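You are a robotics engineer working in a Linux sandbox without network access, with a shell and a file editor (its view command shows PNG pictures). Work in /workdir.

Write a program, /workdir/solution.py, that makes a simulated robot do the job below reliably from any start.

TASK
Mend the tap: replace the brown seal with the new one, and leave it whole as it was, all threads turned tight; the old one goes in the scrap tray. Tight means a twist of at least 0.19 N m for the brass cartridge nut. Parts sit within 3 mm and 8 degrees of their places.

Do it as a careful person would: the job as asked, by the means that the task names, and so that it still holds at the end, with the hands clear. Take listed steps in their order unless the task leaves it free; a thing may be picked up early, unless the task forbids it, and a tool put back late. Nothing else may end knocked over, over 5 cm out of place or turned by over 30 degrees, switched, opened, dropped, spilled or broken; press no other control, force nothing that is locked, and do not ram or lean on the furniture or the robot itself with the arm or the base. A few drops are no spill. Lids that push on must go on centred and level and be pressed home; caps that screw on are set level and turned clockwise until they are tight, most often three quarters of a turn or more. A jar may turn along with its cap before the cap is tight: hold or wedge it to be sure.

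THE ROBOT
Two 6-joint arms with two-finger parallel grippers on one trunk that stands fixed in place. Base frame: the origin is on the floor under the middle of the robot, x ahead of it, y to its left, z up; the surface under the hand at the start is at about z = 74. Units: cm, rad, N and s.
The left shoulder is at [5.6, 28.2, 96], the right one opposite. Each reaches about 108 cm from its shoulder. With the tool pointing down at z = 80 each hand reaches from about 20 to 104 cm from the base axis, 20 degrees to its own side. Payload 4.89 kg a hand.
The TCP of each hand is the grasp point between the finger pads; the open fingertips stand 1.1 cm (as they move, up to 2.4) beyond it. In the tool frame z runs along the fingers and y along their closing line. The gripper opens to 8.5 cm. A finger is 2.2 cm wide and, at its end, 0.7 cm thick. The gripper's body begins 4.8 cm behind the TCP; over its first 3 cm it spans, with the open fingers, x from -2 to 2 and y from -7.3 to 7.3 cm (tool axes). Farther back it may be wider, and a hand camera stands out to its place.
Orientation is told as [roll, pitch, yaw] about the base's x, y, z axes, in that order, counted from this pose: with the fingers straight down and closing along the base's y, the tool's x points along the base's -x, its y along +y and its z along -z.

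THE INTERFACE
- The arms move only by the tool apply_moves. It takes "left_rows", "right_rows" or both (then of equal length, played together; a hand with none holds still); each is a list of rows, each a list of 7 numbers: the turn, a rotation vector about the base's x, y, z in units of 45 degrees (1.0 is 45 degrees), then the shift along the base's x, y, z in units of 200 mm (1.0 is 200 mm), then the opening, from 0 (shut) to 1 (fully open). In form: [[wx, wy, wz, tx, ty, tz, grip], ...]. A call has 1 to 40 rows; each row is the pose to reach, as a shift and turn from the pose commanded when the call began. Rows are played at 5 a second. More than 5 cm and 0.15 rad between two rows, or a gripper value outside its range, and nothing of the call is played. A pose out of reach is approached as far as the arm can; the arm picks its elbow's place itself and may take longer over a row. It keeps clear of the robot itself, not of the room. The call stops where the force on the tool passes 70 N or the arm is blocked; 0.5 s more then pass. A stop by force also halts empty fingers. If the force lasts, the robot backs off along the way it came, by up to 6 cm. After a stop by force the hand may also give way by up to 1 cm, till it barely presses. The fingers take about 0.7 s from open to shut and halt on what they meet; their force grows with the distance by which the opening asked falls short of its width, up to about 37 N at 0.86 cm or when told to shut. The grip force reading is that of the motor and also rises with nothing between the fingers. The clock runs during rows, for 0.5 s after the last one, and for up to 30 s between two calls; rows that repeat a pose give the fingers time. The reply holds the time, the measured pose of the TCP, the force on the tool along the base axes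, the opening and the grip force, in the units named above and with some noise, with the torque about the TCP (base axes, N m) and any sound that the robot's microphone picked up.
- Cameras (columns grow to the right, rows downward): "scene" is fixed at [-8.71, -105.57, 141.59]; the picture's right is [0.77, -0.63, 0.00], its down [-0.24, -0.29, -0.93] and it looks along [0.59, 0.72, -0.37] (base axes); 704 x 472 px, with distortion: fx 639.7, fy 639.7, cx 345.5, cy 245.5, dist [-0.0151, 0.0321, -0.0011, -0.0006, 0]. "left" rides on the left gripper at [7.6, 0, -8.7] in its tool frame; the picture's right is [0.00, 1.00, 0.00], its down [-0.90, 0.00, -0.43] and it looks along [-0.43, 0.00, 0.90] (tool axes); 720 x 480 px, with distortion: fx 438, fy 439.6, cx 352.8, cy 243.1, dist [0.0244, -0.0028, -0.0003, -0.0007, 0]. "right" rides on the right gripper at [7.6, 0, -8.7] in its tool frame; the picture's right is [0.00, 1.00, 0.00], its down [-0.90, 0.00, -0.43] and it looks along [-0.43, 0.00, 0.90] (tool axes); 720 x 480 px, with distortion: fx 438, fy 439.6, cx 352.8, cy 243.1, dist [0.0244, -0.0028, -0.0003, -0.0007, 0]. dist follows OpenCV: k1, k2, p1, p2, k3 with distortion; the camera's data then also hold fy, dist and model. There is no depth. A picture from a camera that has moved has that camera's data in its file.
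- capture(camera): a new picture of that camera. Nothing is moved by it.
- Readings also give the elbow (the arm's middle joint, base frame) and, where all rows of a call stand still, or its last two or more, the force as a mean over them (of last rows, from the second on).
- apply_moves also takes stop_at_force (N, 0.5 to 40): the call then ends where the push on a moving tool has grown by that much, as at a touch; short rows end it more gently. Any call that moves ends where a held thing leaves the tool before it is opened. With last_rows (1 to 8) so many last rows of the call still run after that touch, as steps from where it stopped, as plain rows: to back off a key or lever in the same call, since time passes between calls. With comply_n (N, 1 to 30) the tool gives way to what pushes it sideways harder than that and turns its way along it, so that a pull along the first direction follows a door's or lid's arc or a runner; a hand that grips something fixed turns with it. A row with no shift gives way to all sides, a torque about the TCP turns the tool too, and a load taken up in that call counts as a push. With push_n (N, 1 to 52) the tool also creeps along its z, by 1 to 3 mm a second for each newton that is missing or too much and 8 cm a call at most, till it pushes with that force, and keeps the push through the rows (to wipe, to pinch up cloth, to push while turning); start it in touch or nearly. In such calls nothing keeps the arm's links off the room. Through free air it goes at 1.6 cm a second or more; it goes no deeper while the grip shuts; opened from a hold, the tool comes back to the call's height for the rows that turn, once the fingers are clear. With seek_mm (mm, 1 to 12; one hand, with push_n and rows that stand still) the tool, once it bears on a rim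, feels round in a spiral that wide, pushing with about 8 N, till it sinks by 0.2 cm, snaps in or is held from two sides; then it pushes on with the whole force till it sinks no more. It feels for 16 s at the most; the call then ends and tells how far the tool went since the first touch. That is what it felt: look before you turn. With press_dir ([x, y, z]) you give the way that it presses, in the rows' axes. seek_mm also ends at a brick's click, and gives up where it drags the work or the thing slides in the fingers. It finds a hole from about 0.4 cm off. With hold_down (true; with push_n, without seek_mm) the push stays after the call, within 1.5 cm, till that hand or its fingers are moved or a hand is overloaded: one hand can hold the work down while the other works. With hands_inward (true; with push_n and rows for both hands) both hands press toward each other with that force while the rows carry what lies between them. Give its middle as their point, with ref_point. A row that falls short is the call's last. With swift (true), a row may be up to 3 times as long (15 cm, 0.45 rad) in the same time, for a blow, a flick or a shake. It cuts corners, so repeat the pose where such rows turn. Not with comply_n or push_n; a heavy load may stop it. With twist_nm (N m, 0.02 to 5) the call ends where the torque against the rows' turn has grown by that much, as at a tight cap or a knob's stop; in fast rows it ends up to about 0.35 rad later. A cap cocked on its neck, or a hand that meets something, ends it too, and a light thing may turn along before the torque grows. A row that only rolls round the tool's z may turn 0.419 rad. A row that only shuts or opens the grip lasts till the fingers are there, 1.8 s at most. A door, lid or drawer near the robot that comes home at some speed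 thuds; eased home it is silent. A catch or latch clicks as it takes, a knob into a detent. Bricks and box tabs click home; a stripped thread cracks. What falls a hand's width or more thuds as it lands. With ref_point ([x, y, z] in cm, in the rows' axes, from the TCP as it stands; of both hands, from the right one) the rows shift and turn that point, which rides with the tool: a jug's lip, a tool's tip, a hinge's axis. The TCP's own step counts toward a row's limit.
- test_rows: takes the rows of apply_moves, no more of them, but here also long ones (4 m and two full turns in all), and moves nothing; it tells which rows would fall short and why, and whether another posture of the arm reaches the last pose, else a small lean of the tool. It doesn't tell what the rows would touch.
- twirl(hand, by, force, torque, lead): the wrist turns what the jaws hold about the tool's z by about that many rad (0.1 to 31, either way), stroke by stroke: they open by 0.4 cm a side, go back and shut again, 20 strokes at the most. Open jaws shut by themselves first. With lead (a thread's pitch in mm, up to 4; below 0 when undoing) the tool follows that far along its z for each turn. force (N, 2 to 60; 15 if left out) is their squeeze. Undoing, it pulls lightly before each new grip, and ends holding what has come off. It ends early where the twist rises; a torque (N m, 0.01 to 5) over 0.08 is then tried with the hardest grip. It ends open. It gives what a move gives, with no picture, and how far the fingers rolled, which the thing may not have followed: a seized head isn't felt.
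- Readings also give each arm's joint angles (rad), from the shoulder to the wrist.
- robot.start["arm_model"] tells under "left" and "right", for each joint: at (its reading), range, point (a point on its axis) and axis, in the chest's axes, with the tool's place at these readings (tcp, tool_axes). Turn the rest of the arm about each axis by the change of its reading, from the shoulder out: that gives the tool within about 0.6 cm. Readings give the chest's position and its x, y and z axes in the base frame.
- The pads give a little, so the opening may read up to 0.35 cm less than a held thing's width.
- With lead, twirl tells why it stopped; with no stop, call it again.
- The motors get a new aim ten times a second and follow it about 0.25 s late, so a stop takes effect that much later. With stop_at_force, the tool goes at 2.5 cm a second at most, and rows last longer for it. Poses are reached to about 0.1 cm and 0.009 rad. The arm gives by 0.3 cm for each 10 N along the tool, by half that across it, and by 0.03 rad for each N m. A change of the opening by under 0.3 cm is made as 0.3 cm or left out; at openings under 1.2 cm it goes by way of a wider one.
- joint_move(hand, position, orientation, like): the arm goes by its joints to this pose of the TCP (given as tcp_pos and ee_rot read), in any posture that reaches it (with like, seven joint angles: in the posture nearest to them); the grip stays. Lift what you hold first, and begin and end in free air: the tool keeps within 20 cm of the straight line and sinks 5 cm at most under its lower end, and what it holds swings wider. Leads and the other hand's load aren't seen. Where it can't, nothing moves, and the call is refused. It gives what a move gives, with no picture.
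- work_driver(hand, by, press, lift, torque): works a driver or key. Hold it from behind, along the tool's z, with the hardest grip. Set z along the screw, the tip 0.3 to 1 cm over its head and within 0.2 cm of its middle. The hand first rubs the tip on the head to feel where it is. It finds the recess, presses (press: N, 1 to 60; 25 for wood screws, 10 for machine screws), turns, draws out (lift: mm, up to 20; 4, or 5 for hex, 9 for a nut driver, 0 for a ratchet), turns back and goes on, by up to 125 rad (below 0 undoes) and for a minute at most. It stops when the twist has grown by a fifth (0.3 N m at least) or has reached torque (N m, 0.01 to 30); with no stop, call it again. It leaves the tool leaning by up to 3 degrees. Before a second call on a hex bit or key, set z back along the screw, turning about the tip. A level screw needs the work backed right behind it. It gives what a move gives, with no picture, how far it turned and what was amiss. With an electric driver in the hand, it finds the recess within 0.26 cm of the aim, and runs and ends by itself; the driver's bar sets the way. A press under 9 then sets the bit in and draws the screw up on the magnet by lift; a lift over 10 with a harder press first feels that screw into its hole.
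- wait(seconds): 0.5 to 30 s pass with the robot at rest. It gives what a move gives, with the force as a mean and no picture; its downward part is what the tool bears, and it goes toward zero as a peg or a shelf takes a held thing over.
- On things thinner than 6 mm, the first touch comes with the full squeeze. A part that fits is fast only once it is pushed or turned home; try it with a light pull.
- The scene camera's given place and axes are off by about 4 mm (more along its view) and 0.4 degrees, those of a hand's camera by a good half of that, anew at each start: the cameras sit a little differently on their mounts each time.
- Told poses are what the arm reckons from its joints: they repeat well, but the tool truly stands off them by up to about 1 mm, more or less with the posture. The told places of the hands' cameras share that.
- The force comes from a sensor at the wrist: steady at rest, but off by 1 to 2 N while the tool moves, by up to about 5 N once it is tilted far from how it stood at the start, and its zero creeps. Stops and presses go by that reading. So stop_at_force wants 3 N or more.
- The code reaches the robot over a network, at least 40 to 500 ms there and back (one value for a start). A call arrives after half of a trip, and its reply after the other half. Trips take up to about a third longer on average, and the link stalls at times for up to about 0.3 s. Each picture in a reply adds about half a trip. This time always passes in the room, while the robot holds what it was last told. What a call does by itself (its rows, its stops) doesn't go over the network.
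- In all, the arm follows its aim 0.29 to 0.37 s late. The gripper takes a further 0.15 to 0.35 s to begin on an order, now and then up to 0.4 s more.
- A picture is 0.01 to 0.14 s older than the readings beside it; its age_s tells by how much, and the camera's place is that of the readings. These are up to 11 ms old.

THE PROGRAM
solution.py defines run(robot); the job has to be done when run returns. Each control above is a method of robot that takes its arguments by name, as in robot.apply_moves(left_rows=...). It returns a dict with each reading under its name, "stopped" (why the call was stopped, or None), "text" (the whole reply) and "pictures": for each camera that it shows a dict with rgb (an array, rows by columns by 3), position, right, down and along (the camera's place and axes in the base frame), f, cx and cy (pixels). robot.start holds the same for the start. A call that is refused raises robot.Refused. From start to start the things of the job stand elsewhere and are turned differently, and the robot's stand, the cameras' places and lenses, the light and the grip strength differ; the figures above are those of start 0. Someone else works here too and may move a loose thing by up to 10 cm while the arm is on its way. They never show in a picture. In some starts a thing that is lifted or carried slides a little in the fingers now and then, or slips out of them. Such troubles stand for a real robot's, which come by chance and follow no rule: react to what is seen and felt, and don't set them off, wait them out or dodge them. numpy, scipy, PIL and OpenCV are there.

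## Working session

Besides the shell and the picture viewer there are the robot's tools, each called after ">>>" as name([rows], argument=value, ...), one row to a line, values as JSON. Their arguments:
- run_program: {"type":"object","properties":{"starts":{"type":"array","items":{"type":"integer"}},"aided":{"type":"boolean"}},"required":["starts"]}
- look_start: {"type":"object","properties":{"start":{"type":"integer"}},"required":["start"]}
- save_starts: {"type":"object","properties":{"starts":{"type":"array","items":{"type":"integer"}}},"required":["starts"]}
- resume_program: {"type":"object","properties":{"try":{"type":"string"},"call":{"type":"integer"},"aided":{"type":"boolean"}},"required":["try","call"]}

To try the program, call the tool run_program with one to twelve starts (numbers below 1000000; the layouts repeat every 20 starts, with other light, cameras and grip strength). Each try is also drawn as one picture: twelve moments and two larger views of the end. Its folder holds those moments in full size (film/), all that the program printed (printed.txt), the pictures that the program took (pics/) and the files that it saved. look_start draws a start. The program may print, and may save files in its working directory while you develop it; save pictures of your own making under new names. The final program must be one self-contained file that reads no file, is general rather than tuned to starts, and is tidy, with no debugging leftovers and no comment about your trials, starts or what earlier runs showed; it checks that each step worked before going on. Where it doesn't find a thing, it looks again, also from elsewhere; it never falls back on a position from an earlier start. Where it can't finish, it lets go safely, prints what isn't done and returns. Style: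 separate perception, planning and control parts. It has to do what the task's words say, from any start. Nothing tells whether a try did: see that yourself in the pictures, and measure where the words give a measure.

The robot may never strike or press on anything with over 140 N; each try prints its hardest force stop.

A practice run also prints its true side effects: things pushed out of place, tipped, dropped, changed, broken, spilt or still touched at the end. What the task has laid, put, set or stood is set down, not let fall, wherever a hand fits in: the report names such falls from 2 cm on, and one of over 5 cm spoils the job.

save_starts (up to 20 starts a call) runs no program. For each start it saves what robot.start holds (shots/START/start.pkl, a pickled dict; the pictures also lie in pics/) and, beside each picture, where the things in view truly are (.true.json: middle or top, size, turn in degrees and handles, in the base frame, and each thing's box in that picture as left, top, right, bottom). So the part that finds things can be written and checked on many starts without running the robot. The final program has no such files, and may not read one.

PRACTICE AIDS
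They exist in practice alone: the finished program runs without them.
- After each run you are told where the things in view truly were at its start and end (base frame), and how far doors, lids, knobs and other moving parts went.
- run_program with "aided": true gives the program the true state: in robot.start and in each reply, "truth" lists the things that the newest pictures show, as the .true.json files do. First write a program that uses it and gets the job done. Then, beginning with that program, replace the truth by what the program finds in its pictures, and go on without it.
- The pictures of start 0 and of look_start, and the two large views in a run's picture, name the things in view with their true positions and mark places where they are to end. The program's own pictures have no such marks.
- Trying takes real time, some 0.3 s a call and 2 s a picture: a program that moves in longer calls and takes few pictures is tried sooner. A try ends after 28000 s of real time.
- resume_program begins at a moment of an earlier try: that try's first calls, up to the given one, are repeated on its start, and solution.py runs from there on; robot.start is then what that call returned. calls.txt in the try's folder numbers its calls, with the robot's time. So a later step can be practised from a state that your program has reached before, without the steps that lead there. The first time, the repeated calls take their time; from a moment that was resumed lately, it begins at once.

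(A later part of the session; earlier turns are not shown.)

```bash
cd /workdir; sed -n 345,700p src/d_ctl.py
```

```text
            if arm.tcp[2] < seat + 0.3:
                return True
            arm.rise(-0.2, settle=2)
            push = arm.force - unloaded
            if push[2] > 2.5 and arm.tcp[2] < seat + SLIDE:
                return True
            if np.linalg.norm(push[:2]) > 1.5:
                arm.shift([*push[:2] * 0.025, 0.1])
            elif push[2] > 2.5:
                offset = next(pecks, None)
                if offset is None:
                    break
                arm.rise(0.6)
                arm.shift([*centre + offset - arm.aim[:2], 0])
        return False

    # ---------------------------------------------------------------- the nut

    def grip_nut(self, yaw, lift):
        arm = self.right
        arm.set_fingers(NUT.grips[0].width + 1.3)
        arm.roll(yaw - arm.angles[0])
        arm.move([*self.bench.tap, NUT.seat + NUT.grips[0].height + lift], (yaw, 0, 0))
        arm.take(NUT.grips[0])

    def feel_axis(self):
        """The fingers centre the hand on the fixed nut, along their closing line."""
        for yaw, axis in ((0.0, 1), (-np.pi / 2, 0)):
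            self.grip_nut(yaw, 0.0)
            self.bench.tap[axis] = self.right.tcp[axis]

    def unscrew(self):
        """Undoes the nut till it comes away with a light pull; ends holding it."""
        arm, turned = self.right, 0.0
        for stroke in range(10):
            self.grip_nut(STROKE[0], min(turned, THREAD) * LEAD)
            if stroke == 0:
                arm.roll(0.3, step=0.04)
            arm.rise(0.12)
            arm.roll(STROKE[1] - arm.angles[0])
            turned += STROKE[1] - STROKE[0]
            if turned > THREAD + 0.8:
                arm.rise(1.0, step=0.2, stop_at_force=6)
                if not arm.stopped:
                    return
        raise Failure("the nut does not come off")

    def snug_up(self, lift):
        """Takes a fresh grip and turns slowly till the twist is TIGHT; gives the angle the nut went freely."""
        arm, play, firm = self.right, 0.0, 0
        self.grip_nut(STROKE[1] - 1, lift)
        unloaded = arm.torque[2]
        while play < 1.0 and firm < 5:
            turned = -arm.roll(-0.05, step=0.025)
            twist = arm.torque[2] - unloaded
            if twist > TIGHT:
                break
            if twist > 0.7 * TIGHT:     # a weak grip slips before TIGHT
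                firm += 1
            else:
                play += max(turned, 0.02)
        return play

    def screw_down(self):
        """Turns the nut till a fresh grip finds it tight; tells whether it went all the way down its thread."""
        arm, turned = self.right, 0.0
        for _ in range(12):
            self.grip_nut(STROKE[1], max(THREAD - turned, 0) * LEAD)
            arm.rise(-0.15)
            turned -= arm.roll(STROKE[0] - STROKE[1], twist_nm=0.15)
            if not arm.stopped:
                continue
            for _ in range(4):
                play = self.snug_up(max(THREAD - turned, 0) * LEAD)
                turned += play
                if play < 0.08:
                    return turned > THREAD - 2.0
                if play > 0.9:
                    break
        raise Failure("the nut does not get tight")

    # ---------------------------------------------------------------- stripping and building

    def grip_on_tap(self, part):
        """Takes hold of a part on the tap, whether it is on its seat or hangs above it."""
        bench, arm, hold = self.bench, self.use(self.right), Hold(part.grips[0])
        for level in bench.levels_on_tap(part):
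            place = self.see_on_tap(part, level) if part.arm else bench.seat_of(part)
            if place:
                self.reach_for(arm, hold, replace(place, xy=bench.tap, level=level))
                if arm.try_to_take(hold.grip):
                    bench.handled.add(part)
                    bench.places.pop(part, None)
                    return hold
        raise Setback("it is not on the tap")

    def lift_off(self, part):
        """Takes a part off the tap and lays it on the bench."""
        arm, untouched = self.right, part not in self.bench.handled
        hold = self.grip_on_tap(part)
        if part is NUT:
            if untouched:
                self.feel_axis()
            self.unscrew()
        else:
            arm.rise(2.0, step=0.3)
        arm.lift_clear(1.5)
        self.park(arm, part, hold)

    def take_off(self, part):
        """Gets a part into a slot on the bench: from the tap, or from wherever a slip has left it."""
        place = self.find(part) if part in self.bench.handled else None
        if place:
            self.tidy(part, place)
        else:
            self.lift_off(part)

    def pick_for_fitting(self, part):
        """Takes a part off the bench so that its place in the hand is known."""
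        bench = self.bench
        for _ in range(TRIES):
            place = self.find(part)
            if place is None:
                self.lift_off(part)
            elif (hold := fitting_hold(bench, self.right.shoulder, part, place)) is None:
                self.tidy(part, place)
            else:
                break
        else:
            raise Failure(f"there is no way to take the {part.name}")
        arm, centre = self.use(self.right), place.xy
        if part.arm:
            self.reach_for(arm, hold, place)
        else:
            self.reach_for(arm, hold, replace(place, heading=1.5 * np.pi))
            arm.take(hold.grip)
            centre = arm.tcp[:2]
            arm.set_fingers(hold.opening)
            arm.roll(-arm.angles[0])
        arm.take(hold.grip)
        bench.places.pop(part)
        return Hold(replace(hold.grip, reach=(arm.tcp[:2] - centre) @ arm.axes[:2, 0], height=arm.tcp[2] - TABLE))

    def press_lever_home(self):
        """Presses on the lever's hub till it snaps on or sinks; tells whether it did."""
        arm, home = self.right, False
        arm.set_fingers(0.0)
        arm.move([*self.bench.tap, SAFE])
        unloaded = arm.force[2]
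        arm.touch_down(TAP_TOP + 1.5, 4.0, 0.25)
        touched = arm.tcp[2]
        while not home and arm.force[2] - unloaded < 32 and arm.tcp[2] > TAP_TOP + 1.0:
            arm.rise(-0.2, settle=2)
            home = "snap" in arm.heard or (arm.force[2] - unloaded > 25 and arm.tcp[2] < touched - 0.1)
        arm.lift_clear()
        return home

    def put_on(self, part):
        """Fits a part from the bench to its seat on the tap."""
        bench = self.bench
        hold, arm, seat = self.pick_for_fitting(part), self.right, bench.seat_of(part)
        tcp, angles = hold.hand_pose(seat.xy, seat.level, seat.heading)
        arm.travel([*tcp[:2], SAFE], angles)
        rests_at = tcp[2] + {NUT: THREAD * LEAD + 0.15, LEVER: 0.15}.get(part, 0.0)
        if not self.lower(arm, rests_at):
            arm.lift_clear(1.5)
            self.park(arm, part, hold)
            raise Setback("it does not go on")
        if part is NUT and not self.screw_down():
            self.lift_off(part)
            raise Setback("it got tight too early")
        arm.set_fingers(hold.opening)
        arm.lift_clear()
        if (part is LEVER and not self.press_lever_home()) or (part.arm and not self.sits_right(part)):
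            self.lift_off(part)
            raise Setback("it does not sit as it did")
        if part is SPOUT:
            bench.places[part] = seat

    def sits_right(self, part):
        seat = self.bench.seat_of(part)
        seen = self.see_on_tap(part, seat.level)
        return seen is not None and distance(seen.xy, seat.xy) < 0.3 and abs(wrap(seen.heading - seat.heading)) < 0.08

    # ---------------------------------------------------------------- the seals

    def grip_seal_on_tap(self, arm, seal):
        """Takes a seal that is round the column, leaning past it; gives the seal's level, or None."""
        for level in self.bench.levels_on_tap(seal):
            tcp, angles = leaning_pose(self.bench.tap, level, arm.outward, ON_COLUMN)
            arm.travel([*tcp[:2], SAFE], angles, 7.5)
            arm.touch_down(tcp[2], 5.0, 0.5)
            arm.set_fingers(seal.grips[0].close_to)
            if abs(arm.width - seal.grips[0].width) < 0.3:
                self.bench.handled.add(seal)
                return level
            arm.set_fingers(7.5)
            arm.lift_clear(1.5)
        return None

    def carry_seal_off(self, arm, seal, place, yaw):
        """Draws the seal in the fingers up the column and lays it down."""
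        arm.rise(SAFE - 7.5 - arm.tcp[2], step=0.5, stop_at_force=8)
        arm.lift_clear()
        arm.take(seal.grips[0])
        tcp, angles = leaning_pose(place.xy, place.level + 4.5, yaw, AT_THE_TIPS, 0.7)
        arm.travel(tcp, angles)
        arm.load = None
        arm.touch_down(tcp[2] - 5.3, 3.5, 0.3)
        arm.set_fingers(6.3)
        arm.rise(8.0)
        self.bench.places[seal] = place

    def find_box(self, box):
        """The middle of the tray's floor, or of the rest's rails."""
        place = self.find(box)
        if place is None:
            raise Failure(f"the {box.name} is nowhere to be seen")
        return replace(place, level=BOXES[box][2])

    def scrap_old_seal(self):
        """Gets the old seal into the tray: from the column, or from wherever a slip has left it."""
        bench = self.bench
        for _ in range(TRIES):
            tray = self.find_box(SCRAP_TRAY)
            place = self.find(OLD_SEAL) if OLD_SEAL in bench.handled else None
            if place is None:
                arm = self.use(self.left)
                if self.grip_seal_on_tap(arm, OLD_SEAL) is None:
                    raise Setback("it is neither on the bench nor on the column")
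                self.carry_seal_off(arm, OLD_SEAL, replace(tray, xy=tray.xy - (0, 1)), arm.outward)
            elif bench.lies_in(SCRAP_TRAY, place.xy, OLD_SEAL.radius):
                return
            else:
                self.move_seal(OLD_SEAL, place, tray)
        raise Failure("the old seal does not get into the tray")

    def move_seal(self, seal, place, goal):
        """Takes a seal off the bench to a goal, or to a slot from where the other arm can go on."""
        arm, hold = self.pick_anyhow(seal, place)
        if distance(goal.xy, arm.shoulder) > REACH + 5:
            self.park(arm, seal, hold)
        else:
            self.lay_down(arm, hold, replace(goal, heading=goal.heading - hold.turn))
            self.bench.places[seal] = goal

    def pick_new_seal(self):
        """Takes the new seal from its rest with a leaning hand; False if it is on its seat already."""
        bench = self.bench
        for _ in range(TRIES):
            rest = self.find_box(SEAL_REST)
            yaw = max(wrap(rest.heading + np.array([0, np.pi])), key=lambda way: toward(way) @ (rest.xy - bench.tap))
            bench.places.setdefault(NEW_SEAL, rest)
            place = self.find(NEW_SEAL)
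            if place is None:
                arm = self.use(self.right)
                level = self.grip_seal_on_tap(arm, NEW_SEAL)
                if level is None:
                    raise Setback("it is neither on the bench nor on the column")
                if level == NEW_SEAL.seat:
                    return False
                self.carry_seal_off(arm, NEW_SEAL, rest, yaw)
            elif distance(place.xy, rest.xy) > 1.5:
                self.move_seal(NEW_SEAL, place, replace(rest, heading=yaw))
            else:
                break
        else:
            raise Failure("the new seal does not get on its rest")
        arm = self.use(self.right)
        tcp, angles = leaning_pose(place.xy, rest.level, yaw, AT_THE_TIPS)
        arm.travel(tcp + [0, 0, 4.5], angles, 7.0)
        arm.touch_down(tcp[2], 4.0)
        arm.take(NEW_SEAL.grips[0])
        bench.handled.add(NEW_SEAL)
        bench.places.pop(NEW_SEAL)
        arm.rise(1.5, step=0.3)
        return True

    def centre_by_touch(self, arm):
        """Centres the held seal, by touching the cartridge with its inside from four sides."""
        for way in np.eye(3)[[0, 1]]:
            middle, touches = arm.aim, []
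            for sign in (1, -1):
                arm.shift(sign * 1.1 * way, step=0.07, stop_at_force=3.5)
                touches.append(arm.tcp @ way)
                arm.move(middle)
            arm.move(middle + (np.mean(touches) - middle @ way) * way)

    def fit_new_seal(self):
        arm, tap = self.right, self.bench.tap
        if self.pick_new_seal():
            tcp, angles = leaning_pose(tap, TAP_TOP + 0.3, arm.outward, AT_THE_TIPS)
            arm.travel([*tcp[:2], SAFE], angles)
            arm.move(tcp)
            arm.rise(-2.6, step=1.3, settle=4)      # briskly over the cartridge, which springs the seal round again
            arm.move(leaning_pose(tap, THREAD_TOP + 0.7, arm.outward, AT_THE_TIPS)[0], step=0.5)
            self.centre_by_touch(arm)
            seat = leaning_pose(tap, NEW_SEAL.seat, arm.outward, AT_THE_TIPS)[0][2] - 0.1
            if not self.lower(arm, seat, 8) or abs(arm.width - NEW_SEAL.grips[0].width) > 0.3:
                self.carry_seal_off(arm, NEW_SEAL, replace(self.bench.places[SEAL_REST], level=RAIL_TOP), arm.outward)
                raise Setback("it did not go down the column")
        arm.set_fingers(6.5)
        arm.lift_clear()

    # ---------------------------------------------------------------- the whole job

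    def steps(self):
        yield "find the tap", self.find_tap
        for part in STACK:
            yield f"take off the {part.name}", partial(self.take_off, part)
            if part is LEVER:
                yield "note how the spout stands", self.note_spout
        yield "put the old seal in the scrap tray", self.scrap_old_seal
        yield "fit the new seal", self.fit_new_seal
        for part in reversed(STACK):
            yield f"put back the {part.name}", partial(self.put_on, part)

    def free_hands(self):
        """Sets down, right where it is, whatever a hand still holds."""
        for arm in (self.right, self.left):
            if arm.load:
                arm.load = None
                arm.touch_down(TABLE + 2.0, 4.0)
                arm.set_fingers(min(arm.width + 2.0, OPEN))

    def stand_clear(self):
        self.free_hands()
        for arm in (self.right, self.left):
            try:
                arm.retreat()
            except Setback as setback:
                print(f"the {arm.side} hand stays where it is: {setback}")


def run(robot):
    mender = Mender(robot)
    steps = list(mender.steps())
    for index, (name, step) in enumerate(steps):
        try:
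            mender.persist(name, step)
        except (Failure, robot.Refused) as failure:
            print(f"Stopped: {failure}. Not done: {'; '.join(name for name, _ in steps[index:])}.")
            break
    else:
        print("The tap is mended and the old seal lies in the scrap tray.")
    mender.stand_clear()
```

```bash
cd /workdir; cat dev/mk.sh; cat dev/mid.py; cat dev/wrap.py; cat dev/x3.py; cat dev/x1.py; cat dev/m.py; cat dev/f.sh; cat dev/sum.py; cat dev/rep.py
```

```text
#!/bin/bash
# mk.sh [extra dev files]: dev build with logging; mk.sh final: clean build
cd /workdir; cat src/[a-z]_*.py > solution.py
[ "$1" = final ] || cat dev/wrap.py "$@" >> solution.py
python -m pyflakes solution.py 2>/dev/null; python -c "import ast;ast.parse(open('solution.py').read())"; wc -l solution.py
import sys,re
# mid.py run 'STEP regex' body.py : dev build that resumes before the given step
L=open(f'/workdir/runs/{sys.argv[1]}/log.txt').read().splitlines()
i=next(i for i,l in enumerate(L) if l.startswith('STEP') and re.search(sys.argv[2],l))
st=[l for l in L[:i] if l.startswith('STATE')][-1][6:]
open('/workdir/dev/_mid.py','w').write('''
_S='''+st+'''
_T={t.name:t for t in (*STACK,OLD_SEAL,NEW_SEAL,SCRAP_TRAY,SEAL_REST)}
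def _mender(robot):
    m=Mender(_Proxy(robot)); b=m.bench=Bench(np.array(_S['tap'])); m.right.bias=np.array(_S['bias'])
    b.headings={_T[k]:v for k,v in _S['headings'].items()}; b.handled={_T[k] for k in _S['handled']}
    b.places={_T[k]:Sighting(np.array(v[0]),v[1],v[2],1.0) for k,v in _S['places'].items()}
    for a,g in zip((m.left,m.right),_S['angles']): a.angles=np.array(g); a.opening=min(a.width,OPEN)
    _ST.update(left=m.left,right=m.right); return m
def _steps(m,a,b=None):
    S=list(m.steps()); f=lambda x:next(i for i,s in enumerate(S) if x in s[0])
    for n,s in S[f(a):f(b or a)+1]: m.persist(n,s)
'''+open(sys.argv[3]).read())
print('resume at call',eval(st)['n'])
import os; os.system('/workdir/dev/mk.sh dev/_mid.py')


# ---- dev logging wrapper
import pickle as _pk, builtins as _b, inspect as _in
_f=open('log.txt','w'); _LOG=[]; _ST={'truth':[], 'watch':None, 'ctx':''}
def _w(*a): _f.write(' '.join(map(str,a))+'\n'); _f.flush()
def print(*a): _w('PRINT',*a); _b.print(*a)
_N={'lever':('tap lever',3.3),'dome':('chrome dome',0),'nut':('cartridge nut',0),'bearing ring':('bearing',0),'spout':('spout',4.65),'old seal':('brown seal',0),'new seal':('new seal',0),'scrap tray':('scrap tray',0),'seal rest':('seal rest',0)}
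def _true(name):
    T=[t for t in _ST['truth'] if _N[name][0] in t['name'] and 'centre' in t]
    if not T: return None
    t=T[0]; az=np.radians(t["yaw"]-(0 if name in("scrap tray","seal rest") else 90)); return t,np.array(t['centre'])-_N[name][1]*np.r_[toward(az),0],az
def _stack(): return '>'.join(f.function for f in _in.stack(0)[::-1] if f.function in Mender.__dict__ and f.function not in('persist','use'))
class _Proxy:
    def __init__(s,r): s.r=r; s.start=r.start; s.Refused=r.Refused; s.n=0
    def __getattr__(s,name):
        def call(**k):
            r=getattr(s.r,name)(**k); s.n+=1; _ST['truth']=r.get('truth',[])
            side='left' if 'left_rows' in k or k.get('camera')=='left' or k.get('hand')=='left' else 'right'
            if name=='capture':
                p=dict(r['pictures'][k['camera']]); p.pop('rgb'); a=_ST[side]
                _LOG.append(dict(tag=f"{_ST['watch']} {_stack().split('>')[-1]}",cam=side,pic=p,truth=_ST['truth'],pos=a.tcp,rot=a.axes,width=a.width)); _pk.dump(_LOG,open('log.pkl','wb'))
                _w(s.n,'LOOK',_stack()); return r
            if side+'_tcp_pos' not in r: _w(s.n,name,r.get('text','')[:300]); return r
            t=_true(_ST['watch']) if _ST['watch'] else None; tt=''
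            if t: tt=f"{t[1].round(2).tolist()} T{t[0]['tilt']} Y{np.degrees(wrap(t[2])):.0f} in{(tool_axes(*r[side+'_ee_rot'][::-1]).T@(t[1]-r[side+'_tcp_pos'])).round(2).tolist()}"
            heard=' '.join(l for l in r.get('text','').split('\n') if 'heard' in l)
            _w(s.n,side[0].upper(),_stack().split('>')[-1],r['time_s'],f"p{r[side+'_tcp_pos']} e{np.round(r[side+'_ee_rot'],2).tolist()} f{r[side+'_force']} tz{r[side+'_torque'][2]} a{k.get(side+'_rows',[[0]])[-1][-1]*8.5:.1f} w{r[side+'_grip_width']} g{r[side+'_grip_force']}",tt,(r.get('stopped') or '').replace('stopped in row','SR').replace(f'({side} hand): the','')[:50],heard)
            if 'short' in r.get('text','') or 'reach' in r.get('text',''): _w('   TEXT',[l for l in r['text'].splitlines() if 'short' in l or 'reach' in l],r[side+'_joint angles'])
            return r
        return call
_detect=detect
def detect(view,pattern,level,centre,reach):
    s=_detect(view,pattern,level,centre,reach); e=''
    nm=[t.name for t in (*STACK,OLD_SEAL,NEW_SEAL,SCRAP_TRAY,SEAL_REST) if t.pattern is pattern]
    t=_true(nm[0]) if nm else None
    if t:
        a=_ST['left' if distance(view.camera['position'],_ST['left'].tcp)<15 else 'right']
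        e=f"err{(a.corrected(s).xy-t[1][:2]).round(2).tolist()} {np.degrees(wrap(2*(s.heading-t[2]))/2):.1f} T{t[0]['tilt']} z{t[0]['centre'][2]}"
    _w('  SEE',nm[0] if nm else [k for k,v in globals().items() if v is pattern],f'{s.xy.round(2).tolist()} L{level:.1f} h{np.degrees(s.heading):.1f} score {s.score:.2f}',e); return s
_persist=Mender.persist
def _p(self,name,step):
    _ST.update(left=self.left,right=self.right,watch=([k for k in ('old seal','new seal','lever','dome','nut','bearing ring','spout') if k in name]+['lever'])[0])
    _w('STEP',name); r=_persist(self,name,step); b=self.bench
    _w('STATE',repr(dict(n=self.right.robot.n,tap=b.tap.round(3).tolist(),bias=self.right.bias.round(3).tolist(),headings={k.name:round(float(v),4) for k,v in b.headings.items()},handled=[k.name for k in b.handled],places={k.name:(v.xy.round(2).tolist(),float(v.level),round(float(v.heading),3)) for k,v in b.places.items()},angles=[a.angles.round(3).tolist() for a in (self.left,self.right)])))
    return r
Mender.persist=_p
_run=run
def run(robot): _run(_Proxy(robot))
def _shots(m,tag):
    a=m.use(m.right); b=m.bench
    for part in (LEVER,DOME,NUT,SPOUT):
        _ST['watch']=part.name; p=b.places[part]
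        a.travel(*plan_look(b,a.shoulder,part,p),OPEN); a.look()
        t=_true(part.name); print(tag,t and t[0])
    for s in ((-26,8),(-14,0)): a.travel([*b.tap+s,HIGH-4],(0,0,0)); a.look()
def run(robot):
    m=_mender(robot); a=m.right; b=m.bench; a.angles=np.zeros(3); m.left.angles=np.zeros(3)
    _shots(m,'up')
    Arm.holds=lambda s,g: s.width>0.3
    for part,grip,h in ((LEVER,Grip(2.0,2.5,6.0),2.55),(DOME,DOME.grips[0],3.6),(NUT,NUT.grips[0],3.0),(SPOUT,Grip(2.6,2.5,5.0),3.5)):
        _ST['watch']=part.name
        form=replace(part,roll=np.pi/2,grips=(grip,),height=h)
        try: m.tidy(part,replace(b.places[part],fallen=form))
        except Setback as e: print(part.name,e); m.free_hands()
    _shots(m,'side')
def run(robot):
    m=_mender(robot); a=m.right; b=m.bench
    print(robot.apply_moves(right_rows=[[0,0,0,0,0,0.01,1]])['text'])
    for part,grip,h in ((LEVER,LEVER.grips[1],2.55),(DOME,DOME.grips[0],3.6),(NUT,NUT.grips[0],3.0),(SPOUT,SPOUT.grips[0],3.5)):
        _ST['watch']=part.name
        form=replace(part,roll=np.pi,grips=(grip,),height=h)
        p=m.find(part)
        try: m.tidy(part,replace(p,fallen=form))
        except Setback as e: print(part.name,e); m.free_hands()
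        print(part.name,_true(part.name))
    m.use(a)
    for part in (LEVER,DOME,NUT,SPOUT):
        _ST['watch']=part.name; t=_true(part.name)
        if not t: continue
        p=Sighting(b.places[part].xy,TABLE,b.places[part].heading,1)
        a.travel(*plan_look(b,a.shoulder,part,p),OPEN); a.look()
    a.travel([b.tap[0]-26,b.tap[1]+8,HIGH-4],(0,0,0)); a.look()
import sys,glob,os,pickle,re
from PIL import Image, ImageDraw
# usage: m.py run_dir_prefix cols scale regex|a:b
ds=sorted(glob.glob(f'/workdir/runs/{sys.argv[1]}*'))
cols=int(sys.argv[2]); sc=float(sys.argv[3]); sel=sys.argv[4] if len(sys.argv)>4 else '.'
items=[]
for d in ds:
    fs=[f for f in sorted(glob.glob(d+'/pics/*.png'),key=lambda f:int(os.path.basename(f).split('_')[0])) if not os.path.basename(f).startswith('000')]
    L=pickle.load(open(d+'/log.pkl','rb')) if os.path.exists(d+'/log.pkl') else [dict(tag='')]*len(fs)
    fs=fs[-len(L):]
    it=[(f,os.path.basename(d)+' '+os.path.basename(f)[:-4]+' '+l['tag']) for f,l in zip(fs,L)]
    if re.fullmatch(r'-?\d*:-?\d*',sel):
        a,b=sel.split(':'); it=it[int(a or 0):int(b) if b else None]
    else: it=[i for i in it if re.search(sel,i[1])]
    items+=it
w,h=int(720*sc),int(480*sc)
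W=Image.new('RGB',(w*cols,h*((len(items)+cols-1)//cols)))
for i,(f,t) in enumerate(items):
    im=Image.open(f).convert('RGB')
    if 'scene' not in f: im=im.rotate(180)
    im=im.resize((w,h),Image.LANCZOS); ImageDraw.Draw(im).text((4,h-14),t,fill=(255,255,0))
    W.paste(im,((i%cols)*w,(i//cols)*h))
W.save('/workdir/pics/a.png'); print(len(items),W.size)
#!/bin/bash
sed -E 's/ e\[[^]]*\]//; s/ tz[^ ]*//; s/force on.*//; s/LOOK .*>/LOOK /; s/held thing left.*/LEFT/' | cut -c1-${1:-150}
import sys,glob,re,os,numpy as np
# sum.py runprefix...: digest of dev logs
for pre in sys.argv[1:]:
  for d in sorted(glob.glob(f'/workdir/runs/{pre}*')):
    if not os.path.exists(d+'/log.txt'): continue
    L=open(d+'/log.txt').read().splitlines()
    sc={}
    for l in L:
        m=re.match(r'\s+SEE (.*?) \[[-\d., ]+\] L.*score ([-\d.]+)(?: err\[(.*?), (.*?)\])?',l)
        if m: sc.setdefault(m[1].strip("[]'"),[]).append((float(m[2]),np.hypot(float(m[3]),float(m[4])) if m[3] else np.nan))
    print(os.path.basename(d),' '.join(f"{k[:9]}:"+'/'.join(f'{s*100:.0f}'+('' if not e>0.3 else f'({e:.1f})') for s,e in v) for k,v in sc.items()))
    nut=[re.search(r'tz(\S+)',l)[1] for l in L if ' snug_up ' in l]
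    print('   nut',nut[-4:], 'snap' if any('snap' in l and 'press_lever' in l for l in L) else 'NO SNAP', 'lower calls',sum(' lower ' in l for l in L))
def rep(f,*pairs):
    f='/workdir/src/'+f; s=open(f).read()
    for a,b in zip(pairs[::2],pairs[1::2]):
        assert s.count(a)==1,(s.count(a),a)
        s=s.replace(a,b)
    open(f,'w').write(s)
```

```bash
cd /workdir; ls runs/047_start12 runs/047_start12/film; grep -nE 'STEP|SEE|PRINT|TEXT|STATE' runs/047_start12/log.txt | cut -c1-220 | tail -60; cat runs/047_start12/printed.txt | tail -20 | cut -c1-200
```

```text
runs/047_start12:
calls.txt
film
film.png
log.pkl
log.txt
pics
printed.txt
solution.py

runs/047_start12/film:
00_270s.png
01_303s.png
02_340s.png
03_381s.png
04_429s.png
05_482s.png
06_509s.png
07_566s.png
08_632s.png
09_705s.png
10_783s.png
11_838s.png
4:PRINT up None
9:PRINT up None
14:PRINT up None
19:PRINT up None
44:PRINT lever the left arm can't get there
       [ 7.41818182, -1.05      ,  2.5       ],
       [ 7.41818182, -1.23      ,  2.5       ],
       [ 7.41818182,  1.05      ,  2.5       ],
       [ 7.41818182,  1.23      ,  2.5       ],
       [ 7.74545455, -1.05      ,  2.5       ],
       [ 7.74545455, -1.23      ,  2.5       ],
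       [ 7.74545455,  1.05      ,  2.5       ],
       [ 7.74545455,  1.23      ,  2.5       ],
       [ 8.07272727, -1.05      ,  2.5       ],
       [ 8.07272727, -1.23      ,  2.5       ],
       [ 8.07272727,  1.05      ,  2.5       ],
       [ 8.07272727,  1.23      ,  2.5       ],
       [ 8.4       , -1.05      ,  2.5       ],
       [ 8.4       , -1.23      ,  2.5       ],
       [ 8.4       ,  1.05      ,  2.5       ],
       [ 8.4       ,  1.23      ,  2.5       ]])), Cue(surface='red', inside=array([[ 3.7 , -0.3 ,  2.55],
       [ 3.9 , -0.3 ,  2.55],
       [ 4.1 , -0.3 ,  2.55]]), outside=array([[3.7 , 0.4 , 2.55],
       [3.9 , 0.4 , 2.55],
       [4.1 , 0.4 , 2.55]]))), radius=2.2, height=2.55, grips=(Grip(width=4.4, height=2.6, reach=0.0, close_to=0.0), Grip(width=2.0, height=3.0, reach=6.0, close_to=0.0)), seat=87.45, slot=(-24, -3), 
```

```bash
cd /workdir; sed -n 20,140p runs/047_start12/log.txt | cut -c1-230
```

```text
16 R  586.7 p[60.98, 4.0, 94.99] e[-0.0, -0.0, -0.88] f[0.9, 0.5, -0.8] tz-0.01 a8.5 w8.51 g0.0   
17 R  589.2 p[47.03, 2.0, 104.99] e[0.0, -0.01, -0.0] f[0.9, 0.4, -0.6] tz-0.02 a8.5 w8.51 g0.0   
18 LOOK 
19 R  591.4 p[59.03, -6.01, 105.01] e[0.0, -0.0, -0.0] f[0.3, 0.5, -0.5] tz0.01 a8.5 w8.51 g0.1   
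20 LOOK 
21 R reach_for 593.9 p[43.04, -8.99, 95.02] e[-0.0, 0.0, -0.01] f[0.7, 0.1, 0.4] tz0.01 a4.0 w4.03 g0.0   
22 R reach_for 596.5 p[42.99, -9.0, 80.99] e[0.0, -0.0, -0.01] f[0.5, 0.0, 0.3] tz0.01 a4.0 w4.03 g0.1   
23 R reach_for 599.2 p[43.03, -9.01, 76.51] e[0.0, -0.0, -0.01] f[0.3, 0.5, 0.0] tz0.01 a4.0 w4.03 g0.1   
24 R pick_anyhow 601.4 p[43.03, -9.01, 76.52] e[0.0, -0.0, -0.01] f[0.0, 0.4, 0.4] tz0.01 a0.0 w2.0 g44.9   
25 R hand_over 603.7 p[42.94, -8.95, 95.06] e[0.0, 0.0, -0.01] f[0.5, 0.0, -1.4] tz0.01 a0.0 w2.0 g44.5   
26 R hand_over 606.3 p[45.15, 3.62, 112.86] e[-0.0, -0.0, -0.78] f[0.3, -0.1, -1.8] tz0.0 a0.0 w2.0 g45.2   
27 R hand_over 608.6 p[45.11, 3.62, 112.86] e[0.78, 0.0, -0.79] f[0.6, -0.7, -0.7] tz0.09 a0.0 w2.0 g45.5   
28 L hand_over 613.2 p[56.66, 6.63, 121.4] e[-0.78, 0.0, -0.78] f[-1.4, 1.4, -2.0] tz0.12 a8.5 w8.51 g0.0   
29 L hand_over 616.0 p[50.66, 0.58, 112.92] e[-0.78, 0.0, -0.79] f[-0.8, 0.4, -1.3] tz0.03 a8.5 w8.51 g0.0   
30 L hand_over 618.3 p[50.67, 0.59, 112.93] e[-0.78, 0.0, -0.78] f[-0.5, 0.0, -1.1] tz0.3 a0.0 w2.52 g45.1   
31 R hand_over 620.3 p[45.11, 3.62, 112.85] e[0.78, 0.0, -0.78] f[0.5, -0.4, 0.3] tz0.04 a4.0 w4.0 g0.3   
32 L hand_over 623.0 p[56.63, 6.7, 121.43] e[-0.78, 0.0, -0.78] f[-1.6, 0.7, -2.4] tz0.07 a0.0 w2.52 g44.8   
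33 R hand_over 626.6 p[37.65, -3.9, 123.47] e[-0.0, 0.0, -0.0] f[0.7, 0.3, -0.1] tz0.0 a4.0 w4.0 g0.2   
34 R hand_over 627.7 p[37.66, -3.89, 123.47] e[-0.0, 0.0, -0.0] f[0.8, 0.2, 0.0] tz0.0 a4.0 w4.0 g0.1   
35 R hand_over 632.5 p[40.0, -54.94, 111.98] e[-0.0, 0.0, 0.0] f[0.6, 0.4, -0.3] tz0.02 a8.5 w8.51 g0.0   
36 L lay_down 636.2 p[49.0, -8.96, 95.0] e[0.0, 0.0, -0.02] f[-1.0, 0.4, -2.4] tz0.02 a0.0 w2.52 g44.7   
37 L lay_down 638.6 p[49.43, -9.06, 82.41] e[-0.0, 0.0, -0.02] f[6.1, -0.3, 14.9] tz0.0 a0.0 w2.52 g44.6   
38 L lay_down 639.7 p[48.81, -8.94, 81.07] e[0.0, 0.01, -0.02] f[3.2, 0.4, 6.8] tz-0.05 a0.0 w2.52 g45.1   
39 L lay_down 640.9 p[48.79, -8.93, 81.11] e[0.0, 0.0, -0.02] f[-0.2, -0.3, -1.9] tz0.0 a0.0 w2.52 g44.6   
PRINT lever the left arm can't get there
40 L free_hands 642.0 p[48.81, -8.94, 81.09] e[0.0, 0.0, -0.02] f[-0.6, 0.5, -1.9] tz-0.02 a0.0 w2.52 g44.7  SR 3  force on the tool changed by as much as was  
41 L free_hands 643.8 p[48.81, -8.94, 81.09] e[0.0, 0.0, -0.02] f[-1.0, 0.4, -1.4] tz-0.01 a4.5 w4.48 g0.0   
42 L arm_for 646.3 p[48.8, -8.96, 104.02] e[0.0, 0.0, -0.01] f[-1.1, -0.3, -1.2] tz0.01 a4.5 w4.48 g0.0   
43 L arm_for 651.7 p[40.01, 55.01, 112.01] e[0.0, -0.0, 0.0] f[-1.0, 0.4, -1.4] tz0.0 a8.5 w8.47 g0.1   
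44 R reach_for 657.4 p[44.91, 12.92, 94.95] e[-0.0, 0.0, 1.57] f[0.5, -0.4, -0.3] tz0.01 a7.6 w7.62 g0.0   
45 R reach_for 659.8 p[44.97, 12.96, 81.52] e[-0.0, 0.0, 1.57] f[0.9, 0.0, 0.3] tz0.0 a7.6 w7.62 g0.0   
46 R reach_for 662.7 p[44.97, 12.94, 77.04] e[-0.0, 0.0, 1.57] f[0.3, 0.3, 0.1] tz0.02 a7.6 w7.62 g0.0   
47 R pick_anyhow 664.7 p[44.96, 12.94, 77.06] e[-0.0, 0.0, 1.57] f[0.2, -0.4, 2.5] tz0.03 a0.0 w5.55 g43.7 [44.9, 13.0, 75.8] T180 Y-95 in[-0.06, 0.07, 1.26]  
48 R hand_over 666.8 p[44.92, 12.92, 94.98] e[-0.0, 0.0, 1.57] f[0.5, -0.1, -1.1] tz0.01 a0.0 w5.55 g44.5 [44.9, 13.0, 93.8] T180 Y-95 in[-0.08, 0.02, 1.18]  
49 R hand_over 669.4 p[49.43, -0.58, 112.87] e[-0.0, 0.01, 0.78] f[0.5, 0.4, -0.8] tz0.01 a0.0 w5.55 g44.7 [49.5, -0.5, 111.6] T180 Y-140 in[-0.11, 0.01, 1.27]  
50 R hand_over 671.8 p[49.4, -0.6, 112.89] e[0.0, -0.78, 0.78] f[0.7, -0.6, -0.4] tz0.07 a0.0 w5.55 g44.1 [50.1, 0.0, 112.1] T135 Y-139 in[-0.09, -0.07, 1.21]  
51 L hand_over 676.3 p[56.61, 6.57, 121.27] e[-0.78, 0.0, -0.78] f[-1.3, 1.4, -1.8] tz0.13 a8.5 w8.47 g0.1 [50.1, 0.1, 112.1] T135 Y-139 in[0.03, -0.01, 12.97]  
52 L hand_over 678.9 p[50.62, 0.66, 112.87] e[-0.78, 0.0, -0.78] f[-1.1, 1.2, -1.1] tz0.11 a8.5 w8.47 g0.1 [50.1, 0.1, 112.1] T135 Y-139 in[-0.03, 0.0, 1.08]  
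53 L hand_over 681.2 p[50.73, 0.8, 112.48] e[-0.77, 0.01, -0.78] f[5.2, 4.9, -7.6] tz0.1 a0.0 w3.15 g31.9 [49.9, 0.0, 112.8] T152 Y-140 in[0.03, -1.05, 0.57]  
54 R hand_over 683.2 p[49.45, -0.6, 112.87] e[-0.01, -0.78, 0.79] f[0.8, -0.2, 0.2] tz0.06 a7.6 w7.7 g0.0 [49.8, -0.2, 113.3] T155 Y-140 in[-0.68, 0.03, 0.07]  
55 L hand_over 685.7 p[56.61, 6.63, 121.34] e[-0.79, 0.0, -0.78] f[-1.4, 0.4, -1.6] tz0.06 a0.0 w3.07 g33.3 [55.8, 5.8, 121.8] T155 Y-140 in[-0.01, -1.15, 0.5]  
56 R hand_over 689.3 p[41.87, -8.1, 123.46] e[0.0, 0.0, 0.0] f[0.5, 0.6, -0.8] tz0.01 a7.6 w7.7 g0.1 [55.7, 5.8, 121.8] T155 Y-140 in[-13.83, 13.9, 1.66]  
57 R hand_over 690.4 p[41.88, -8.1, 123.45] e[0.0, 0.0, 0.0] f[0.2, 0.5, -0.7] tz0.01 a7.6 w7.7 g0.0 [55.8, 5.8, 121.8] T155 Y-140 in[-13.92, 13.9, 1.65]  
58 R hand_over 694.8 p[40.04, -54.97, 111.98] e[-0.0, 0.0, 0.0] f[0.3, 0.5, -0.5] tz0.0 a8.5 w8.51 g0.0 [55.8, 5.8, 121.8] T155 Y-140 in[-15.76, 60.76, -9.88]  
59 L lay_down 698.5 p[45.06, 13.02, 95.05] e[0.0, -0.0, 0.0] f[-1.3, 0.3, -1.4] tz0.01 a0.0 w3.03 g33.0 [45.0, 11.9, 94.5] T110 Y-93 in[0.06, -1.12, 0.55]  
60 L lay_down 700.8 p[45.07, 13.03, 82.02] e[0.0, -0.0, 0.0] f[-1.1, 0.2, -0.7] tz0.02 a0.0 w3.03 g32.7 [45.0, 11.9, 81.5] T110 Y-93 in[0.07, -1.13, 0.52]  
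61 L lay_down 705.1 p[45.12, 13.01, 77.45] e[0.0, -0.0, 0.0] f[-0.9, 0.4, -0.2] tz0.02 a0.0 w3.03 g33.6 [45.1, 11.8, 76.9] T110 Y-93 in[0.02, -1.21, 0.55] SR 18  force on the tool changed by as much as was 
62 L lay_down 707.3 p[45.08, 13.03, 77.45] e[-0.0, -0.0, 0.0] f[-0.3, 0.2, -0.6] tz0.0 a7.6 w7.7 g0.0 [45.1, 11.3, 76.8] T131 Y-95 in[-0.01, -1.73, 0.65]  
63 L lay_down 708.6 p[45.04, 13.04, 83.42] e[-0.0, -0.0, 0.01] f[-1.1, 0.6, -1.7] tz-0.01 a7.6 w7.7 g0.1 [45.1, 13.4, 75.8] T180 Y-97 in[-0.05, 0.37, 7.62]  
64 L arm_for 711.0 p[45.06, 13.0, 104.01] e[-0.0, -0.0, 0.0] f[-0.5, -0.4, -0.9] tz0.0 a7.6 w7.7 g0.1 [49.0, 2.1, 75.5] T180 Y-85 in[-3.83, -10.86, 28.54]  
65 L arm_for 714.9 p[39.9, 55.0, 111.98] e[-0.0, -0.0, 0.0] f[-1.5, 0.0, -1.4] tz0.01 a8.5 w8.51 g0.1 [49.0, 2.1, 75.5] T180 Y-85 in[-8.73, -52.87, 36.61]  
66 R reach_for 720.1 p[49.05, 2.05, 94.98] e[-0.0, 0.0, 1.57] f[0.3, -0.1, -0.1] tz0.01 a6.9 w6.92 g0.0 [49.0, 2.1, 75.5] T180 Y-85 in[-0.05, 0.09, 19.48]  
67 R reach_for 722.5 p[49.03, 2.03, 81.5] e[-0.0, -0.0, 1.57] f[0.9, 0.3, -0.2] tz0.01 a6.9 w6.92 g0.1 [49.0, 2.1, 75.5] T180 Y-85 in[-0.06, 0.04, 6.0]  
68 R reach_for 725.2 p[49.04, 2.03, 77.07] e[-0.0, -0.0, 1.57] f[0.6, 0.1, 0.3] tz0.01 a6.9 w6.92 g0.1 [49.0, 2.1, 75.5] T180 Y-85 in[-0.07, 0.04, 1.57]  
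69 R pick_anyhow 727.2 p[49.04, 2.02, 77.08] e[-0.0, -0.0, 1.57] f[0.8, 0.0, 0.2] tz0.01 a0.0 w4.88 g43.7 [49.0, 2.1, 75.5] T180 Y-85 in[-0.08, 0.04, 1.58]  
70 R hand_over 729.3 p[49.01, 2.01, 94.99] e[-0.0, -0.0, 1.57] f[1.0, 0.0, -1.5] tz-0.01 a0.0 w4.88 g44.2 [49.0, 2.1, 93.4] T180 Y-85 in[-0.09, 0.01, 1.59]  
71 R hand_over 731.7 p[49.23, -0.71, 113.08] e[0.0, 0.0, 0.79] f[0.5, 0.3, -1.4] tz-0.01 a0.0 w4.88 g44.0 [49.3, -0.7, 111.5] T180 Y-130 in[-0.06, -0.05, 1.58]  
72 R hand_over 734.0 p[49.19, -0.79, 113.13] e[0.0, -0.79, 0.78] f[0.6, -0.2, -0.4] tz0.05 a0.0 w4.88 g44.4 [50.0, 0.0, 112.1] T135 Y-131 in[-0.07, -0.02, 1.53]  
73 L hand_over 738.6 p[56.64, 6.77, 121.51] e[-0.78, 0.0, -0.79] f[-1.4, 0.5, -0.9] tz0.08 a8.5 w8.51 g0.1 [50.0, 0.0, 112.0] T135 Y-131 in[-0.15, -0.03, 13.43]  
74 L hand_over 741.1 p[50.74, 0.77, 113.04] e[-0.78, 0.0, -0.79] f[-0.8, 0.5, -1.3] tz0.04 a8.5 w8.51 g0.0 [50.0, 0.0, 112.0] T135 Y-131 in[-0.03, -0.02, 1.49]  
75 L hand_over 743.5 p[50.74, 0.77, 113.05] e[-0.78, 0.0, -0.79] f[-0.9, 0.6, -1.3] tz0.07 a0.0 w2.96 g45.0 [50.0, 0.0, 112.0] T135 Y-131 in[-0.03, -0.02, 1.5]  
76 R hand_over 745.2 p[49.21, -0.77, 113.08] e[0.0, -0.78, 0.78] f[0.2, -0.7, 0.1] tz0.05 a6.9 w6.92 g0.0 [50.0, 0.0, 112.0] T135 Y-131 in[-0.02, -0.02, 1.54]  
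77 L hand_over 748.0 p[56.66, 6.75, 121.56] e[-0.78, 0.0, -0.78] f[-0.9, 0.5, -1.2] tz0.02 a0.0 w2.96 g44.7 [56.0, 6.0, 120.5] T135 Y-131 in[-0.07, 0.04, 1.45]  
78 R hand_over 751.6 p[41.74, -8.28, 123.67] e[-0.0, 0.0, -0.0] f[0.7, 0.1, -0.4] tz0.0 a6.9 w6.92 g0.0 [55.9, 6.0, 120.5] T135 Y-131 in[-14.14, 14.31, 3.08]  
79 R hand_over 752.7 p[41.76, -8.28, 123.67] e[-0.0, 0.0, 0.0] f[0.6, 0.1, -0.3] tz0.0 a6.9 w6.92 g0.2 [55.9, 6.0, 120.5] T135 Y-131 in[-14.15, 14.29, 3.08]  
80 R hand_over 757.1 p[40.03, -55.02, 111.98] e[-0.0, 0.0, 0.0] f[0.6, 0.1, 0.0] tz0.01 a8.5 w8.51 g0.0 [56.0, 6.1, 120.5] T135 Y-131 in[-15.94, 61.09, -8.77]  
81 L lay_down 760.8 p[48.95, 2.02, 94.96] e[0.0, -0.0, 0.0] f[-0.8, -0.4, -1.8] tz0.01 a0.0 w2.96 g44.4 [49.0, 2.1, 93.5] T90 Y-90 in[-0.04, 0.08, 1.46]  
82 L lay_down 763.1 p[48.97, 2.0, 82.0] e[0.0, -0.0, 0.0] f[-1.7, 0.7, -1.1] tz0.02 a0.0 w2.96 g45.3 [49.0, 2.0, 80.6] T90 Y-90 in[-0.02, -0.0, 1.4]  
83 L lay_down 767.0 p[49.01, 2.02, 77.87] e[0.0, -0.0, 0.0] f[-1.2, -0.7, -1.0] tz0.02 a0.0 w2.96 g44.6 [49.0, 2.0, 76.5] T90 Y-90 in[0.02, -0.02, 1.37] SR 16  force on the tool changed by as much as was 
84 L lay_down 768.9 p[49.0, 2.03, 77.87] e[0.0, -0.0, 0.0] f[-1.5, -0.6, -0.8] tz0.03 a6.9 w6.88 g0.0 [49.0, 2.0, 76.4] T90 Y-90 in[0.01, -0.03, 1.47]  
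85 L lay_down 770.3 p[49.0, 2.02, 83.93] e[0.0, -0.0, 0.0] f[-1.4, 0.4, -1.6] tz-0.02 a6.9 w6.88 g0.0 [49.0, 2.0, 76.4] T90 Y-90 in[0.03, -0.02, 7.53]  
86 L arm_for 772.7 p[49.0, 2.01, 104.02] e[-0.0, 0.0, -0.0] f[-1.7, 0.5, -1.3] tz-0.01 a6.9 w6.88 g0.0 [55.07, 11.41, 75.7] T178 Y-51 in[-6.17, 9.47, 28.28]  
87 L arm_for 777.4 p[40.0, 55.06, 112.02] e[-0.0, 0.0, -0.0] f[-1.1, 0.0, -0.8] tz0.01 a8.5 w8.47 g0.1 [55.07, 11.41, 75.7] T178 Y-51 in[-15.23, -43.47, 36.46]  
88 R reach_for 783.0 p[57.87, 7.9, 94.98] e[-0.0, 0.0, -0.88] f[1.0, -0.5, -0.1] tz0.0 a4.6 w4.59 g0.2 [55.07, 11.41, 75.7] T178 Y-51 in[4.45, 0.17, 19.29]  
89 R reach_for 785.3 p[57.89, 7.93, 80.98] e[-0.0, 0.0, -0.88] f[0.6, -0.3, -0.3] tz0.01 a4.6 w4.59 g0.0 [55.07, 11.41, 75.7] T178 Y-51 in[4.47, 0.06, 5.29]  
90 R reach_for 788.1 p[57.91, 7.91, 76.5] e[-0.0, 0.0, -0.88] f[0.3, -0.3, -0.2] tz0.0 a4.6 w4.59 g0.0 [55.07, 11.41, 75.7] T178 Y-51 in[4.51, 0.04, 0.81]  
91 R pick_anyhow 790.1 p[57.91, 7.92, 76.51] e[-0.0, 0.0, -0.88] f[0.3, 0.4, 0.1] tz0.01 a0.0 w2.59 g44.9 [55.07, 11.31, 75.7] T177 Y-51 in[4.42, -0.03, 0.82]  
92 R hand_over 792.4 p[57.86, 7.91, 94.99] e[-0.0, 0.0, -0.88] f[0.5, -0.1, -3.4] tz-0.01 a0.0 w2.59 g44.6 [54.97, 11.31, 94.2] T178 Y-51 in[4.46, -0.07, 0.81]  
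93 R hand_over 795.0 p[46.11, 3.21, 112.46] e[-0.0, 0.0, -0.79] f[0.6, 0.1, -2.9] tz0.01 a0.0 w2.59 g45.2 [42.91, 6.39, 111.6] T178 Y-45 in[4.51, -0.03, 0.88]  
94 R hand_over 797.3 p[46.13, 3.14, 112.48] e[0.79, 0.0, -0.79] f[0.5, -1.2, -2.7] tz0.1 a0.0 w2.59 g45.0 [43.31, 6.69, 111.9] T136 Y-45 in[4.5, -0.05, 0.78]  
95 L hand_over 801.9 p[56.64, 6.63, 121.36] e[-0.79, 0.0, -0.79] f[-1.4, 1.0, -1.4] tz0.12 a8.5 w8.47 g0.1 [43.31, 6.69, 111.9] T136 Y-45 in[9.41, 0.06, 13.36]  
96 L hand_over 804.6 p[50.64, 0.6, 112.93] e[-0.78, 0.0, -0.79] f[-0.7, 1.0, -1.2] tz0.05 a8.5 w8.47 g0.0 [43.31, 6.79, 111.9] T136 Y-45 in[9.55, 0.15, 1.34]  
97 L hand_over 806.8 p[50.68, 0.59, 112.98] e[-0.79, -0.01, -0.8] f[1.8, -0.3, -0.8] tz-0.21 a0.0 w3.48 g44.5 [43.31, 6.79, 111.9] T136 Y-45 in[9.59, 0.06, 1.37]  
98 R hand_over 808.5 p[46.09, 3.23, 112.56] e[0.78, 0.0, -0.79] f[0.6, -0.9, 0.6] tz0.1 a4.6 w4.62 g0.0 [43.21, 6.69, 111.8] T135 Y-45 in[4.48, -0.26, 0.82]  
99 L hand_over 811.8 p[56.67, 6.59, 121.38] e[-0.78, -0.0, -0.78] f[-1.1, -0.4, -3.7] tz0.14 a0.0 w3.48 g44.6 [49.13, 1.65, 116.9] T135 Y29 in[1.85, -3.1, 9.4]  
100 R hand_over 815.3 p[38.61, -4.4, 123.08] e[-0.0, 0.0, -0.0] f[0.7, 0.6, -1.1] tz0.01 a4.6 w4.66 g0.0 [49.13, 1.65, 116.9] T135 Y29 in[-10.49, 6.13, 6.15]  
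101 R hand_over 816.5 p[38.61, -4.39, 123.08] e[-0.0, 0.0, -0.0] f[0.4, 0.3, -1.1] tz0.01 a4.6 w4.66 g0.1 [49.13, 1.65, 116.9] T135 Y29 in[-10.49, 6.12, 6.15]  
102 R hand_over 821.0 p[40.02, -54.97, 112.0] e[-0.0, 0.0, 0.0] f[0.9, -0.1, -0.8] tz0.0 a8.5 w8.47 g0.0 [49.13, 1.65, 116.9] T135 Y29 in[-9.34, 56.55, -5.18]  
103 L lay_down 823.9 p[61.02, 3.99, 95.01] e[-0.0, 0.0, -0.89] f[-1.6, 0.5, -2.9] tz0.03 a0.0 w3.48 g45.0 [57.14, 1.51, 88.8] T90 Y40 in[0.52, -4.56, 6.22]  
104 L lay_down 826.3 p[61.04, 4.02, 82.17] e[-0.0, 0.01, -0.88] f[-0.6, -1.5, 1.1] tz0.04 a0.0 w3.48 g44.8 [55.29, 3.67, 77.5] T90 Y39 in[3.33, -4.65, 4.72]  
105 L lay_down 827.8 p[61.02, 4.04, 81.39] e[0.0, 0.01, -0.89] f[-1.1, -0.5, -3.8] tz0.0 a0.0 w3.48 g44.6 [55.09, 3.87, 76.9] T90 Y39 in[3.58, -4.7, 4.52] SR 4  force on the tool changed by as much as was  
106 L lay_down 829.7 p[61.03, 4.04, 81.41] e[0.0, 0.01, -0.89] f[-1.1, -0.4, -0.2] tz0.0 a7.2 w7.25 g0.1 [55.09, 3.87, 76.1] T90 Y39 in[3.58, -4.71, 5.34]  
107 L lay_down 831.1 p[61.0, 4.05, 87.41] e[0.0, 0.0, -0.89] f[-1.2, -0.4, -1.3] tz0.02 a7.2 w7.25 g0.0 [55.09, 3.87, 76.1] T90 Y39 in[3.55, -4.71, 11.32]  
108 L  833.2 p[61.01, 4.03, 104.04] e[0.0, -0.0, -0.88] f[-2.1, 0.5, -1.3] tz-0.02 a7.2 w7.25 g0.1 [55.09, 3.87, 76.1] T90 Y39 in[3.74, -4.77, 27.91]  
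109 L  838.0 p[39.98, 54.93, 112.0] e[0.0, -0.0, -0.0] f[-1.2, 0.1, -1.2] tz0.01 a8.5 w8.51 g0.1 [55.09, 3.87, 76.1] T90 Y39 in[-15.06, -51.03, 35.96]  
```

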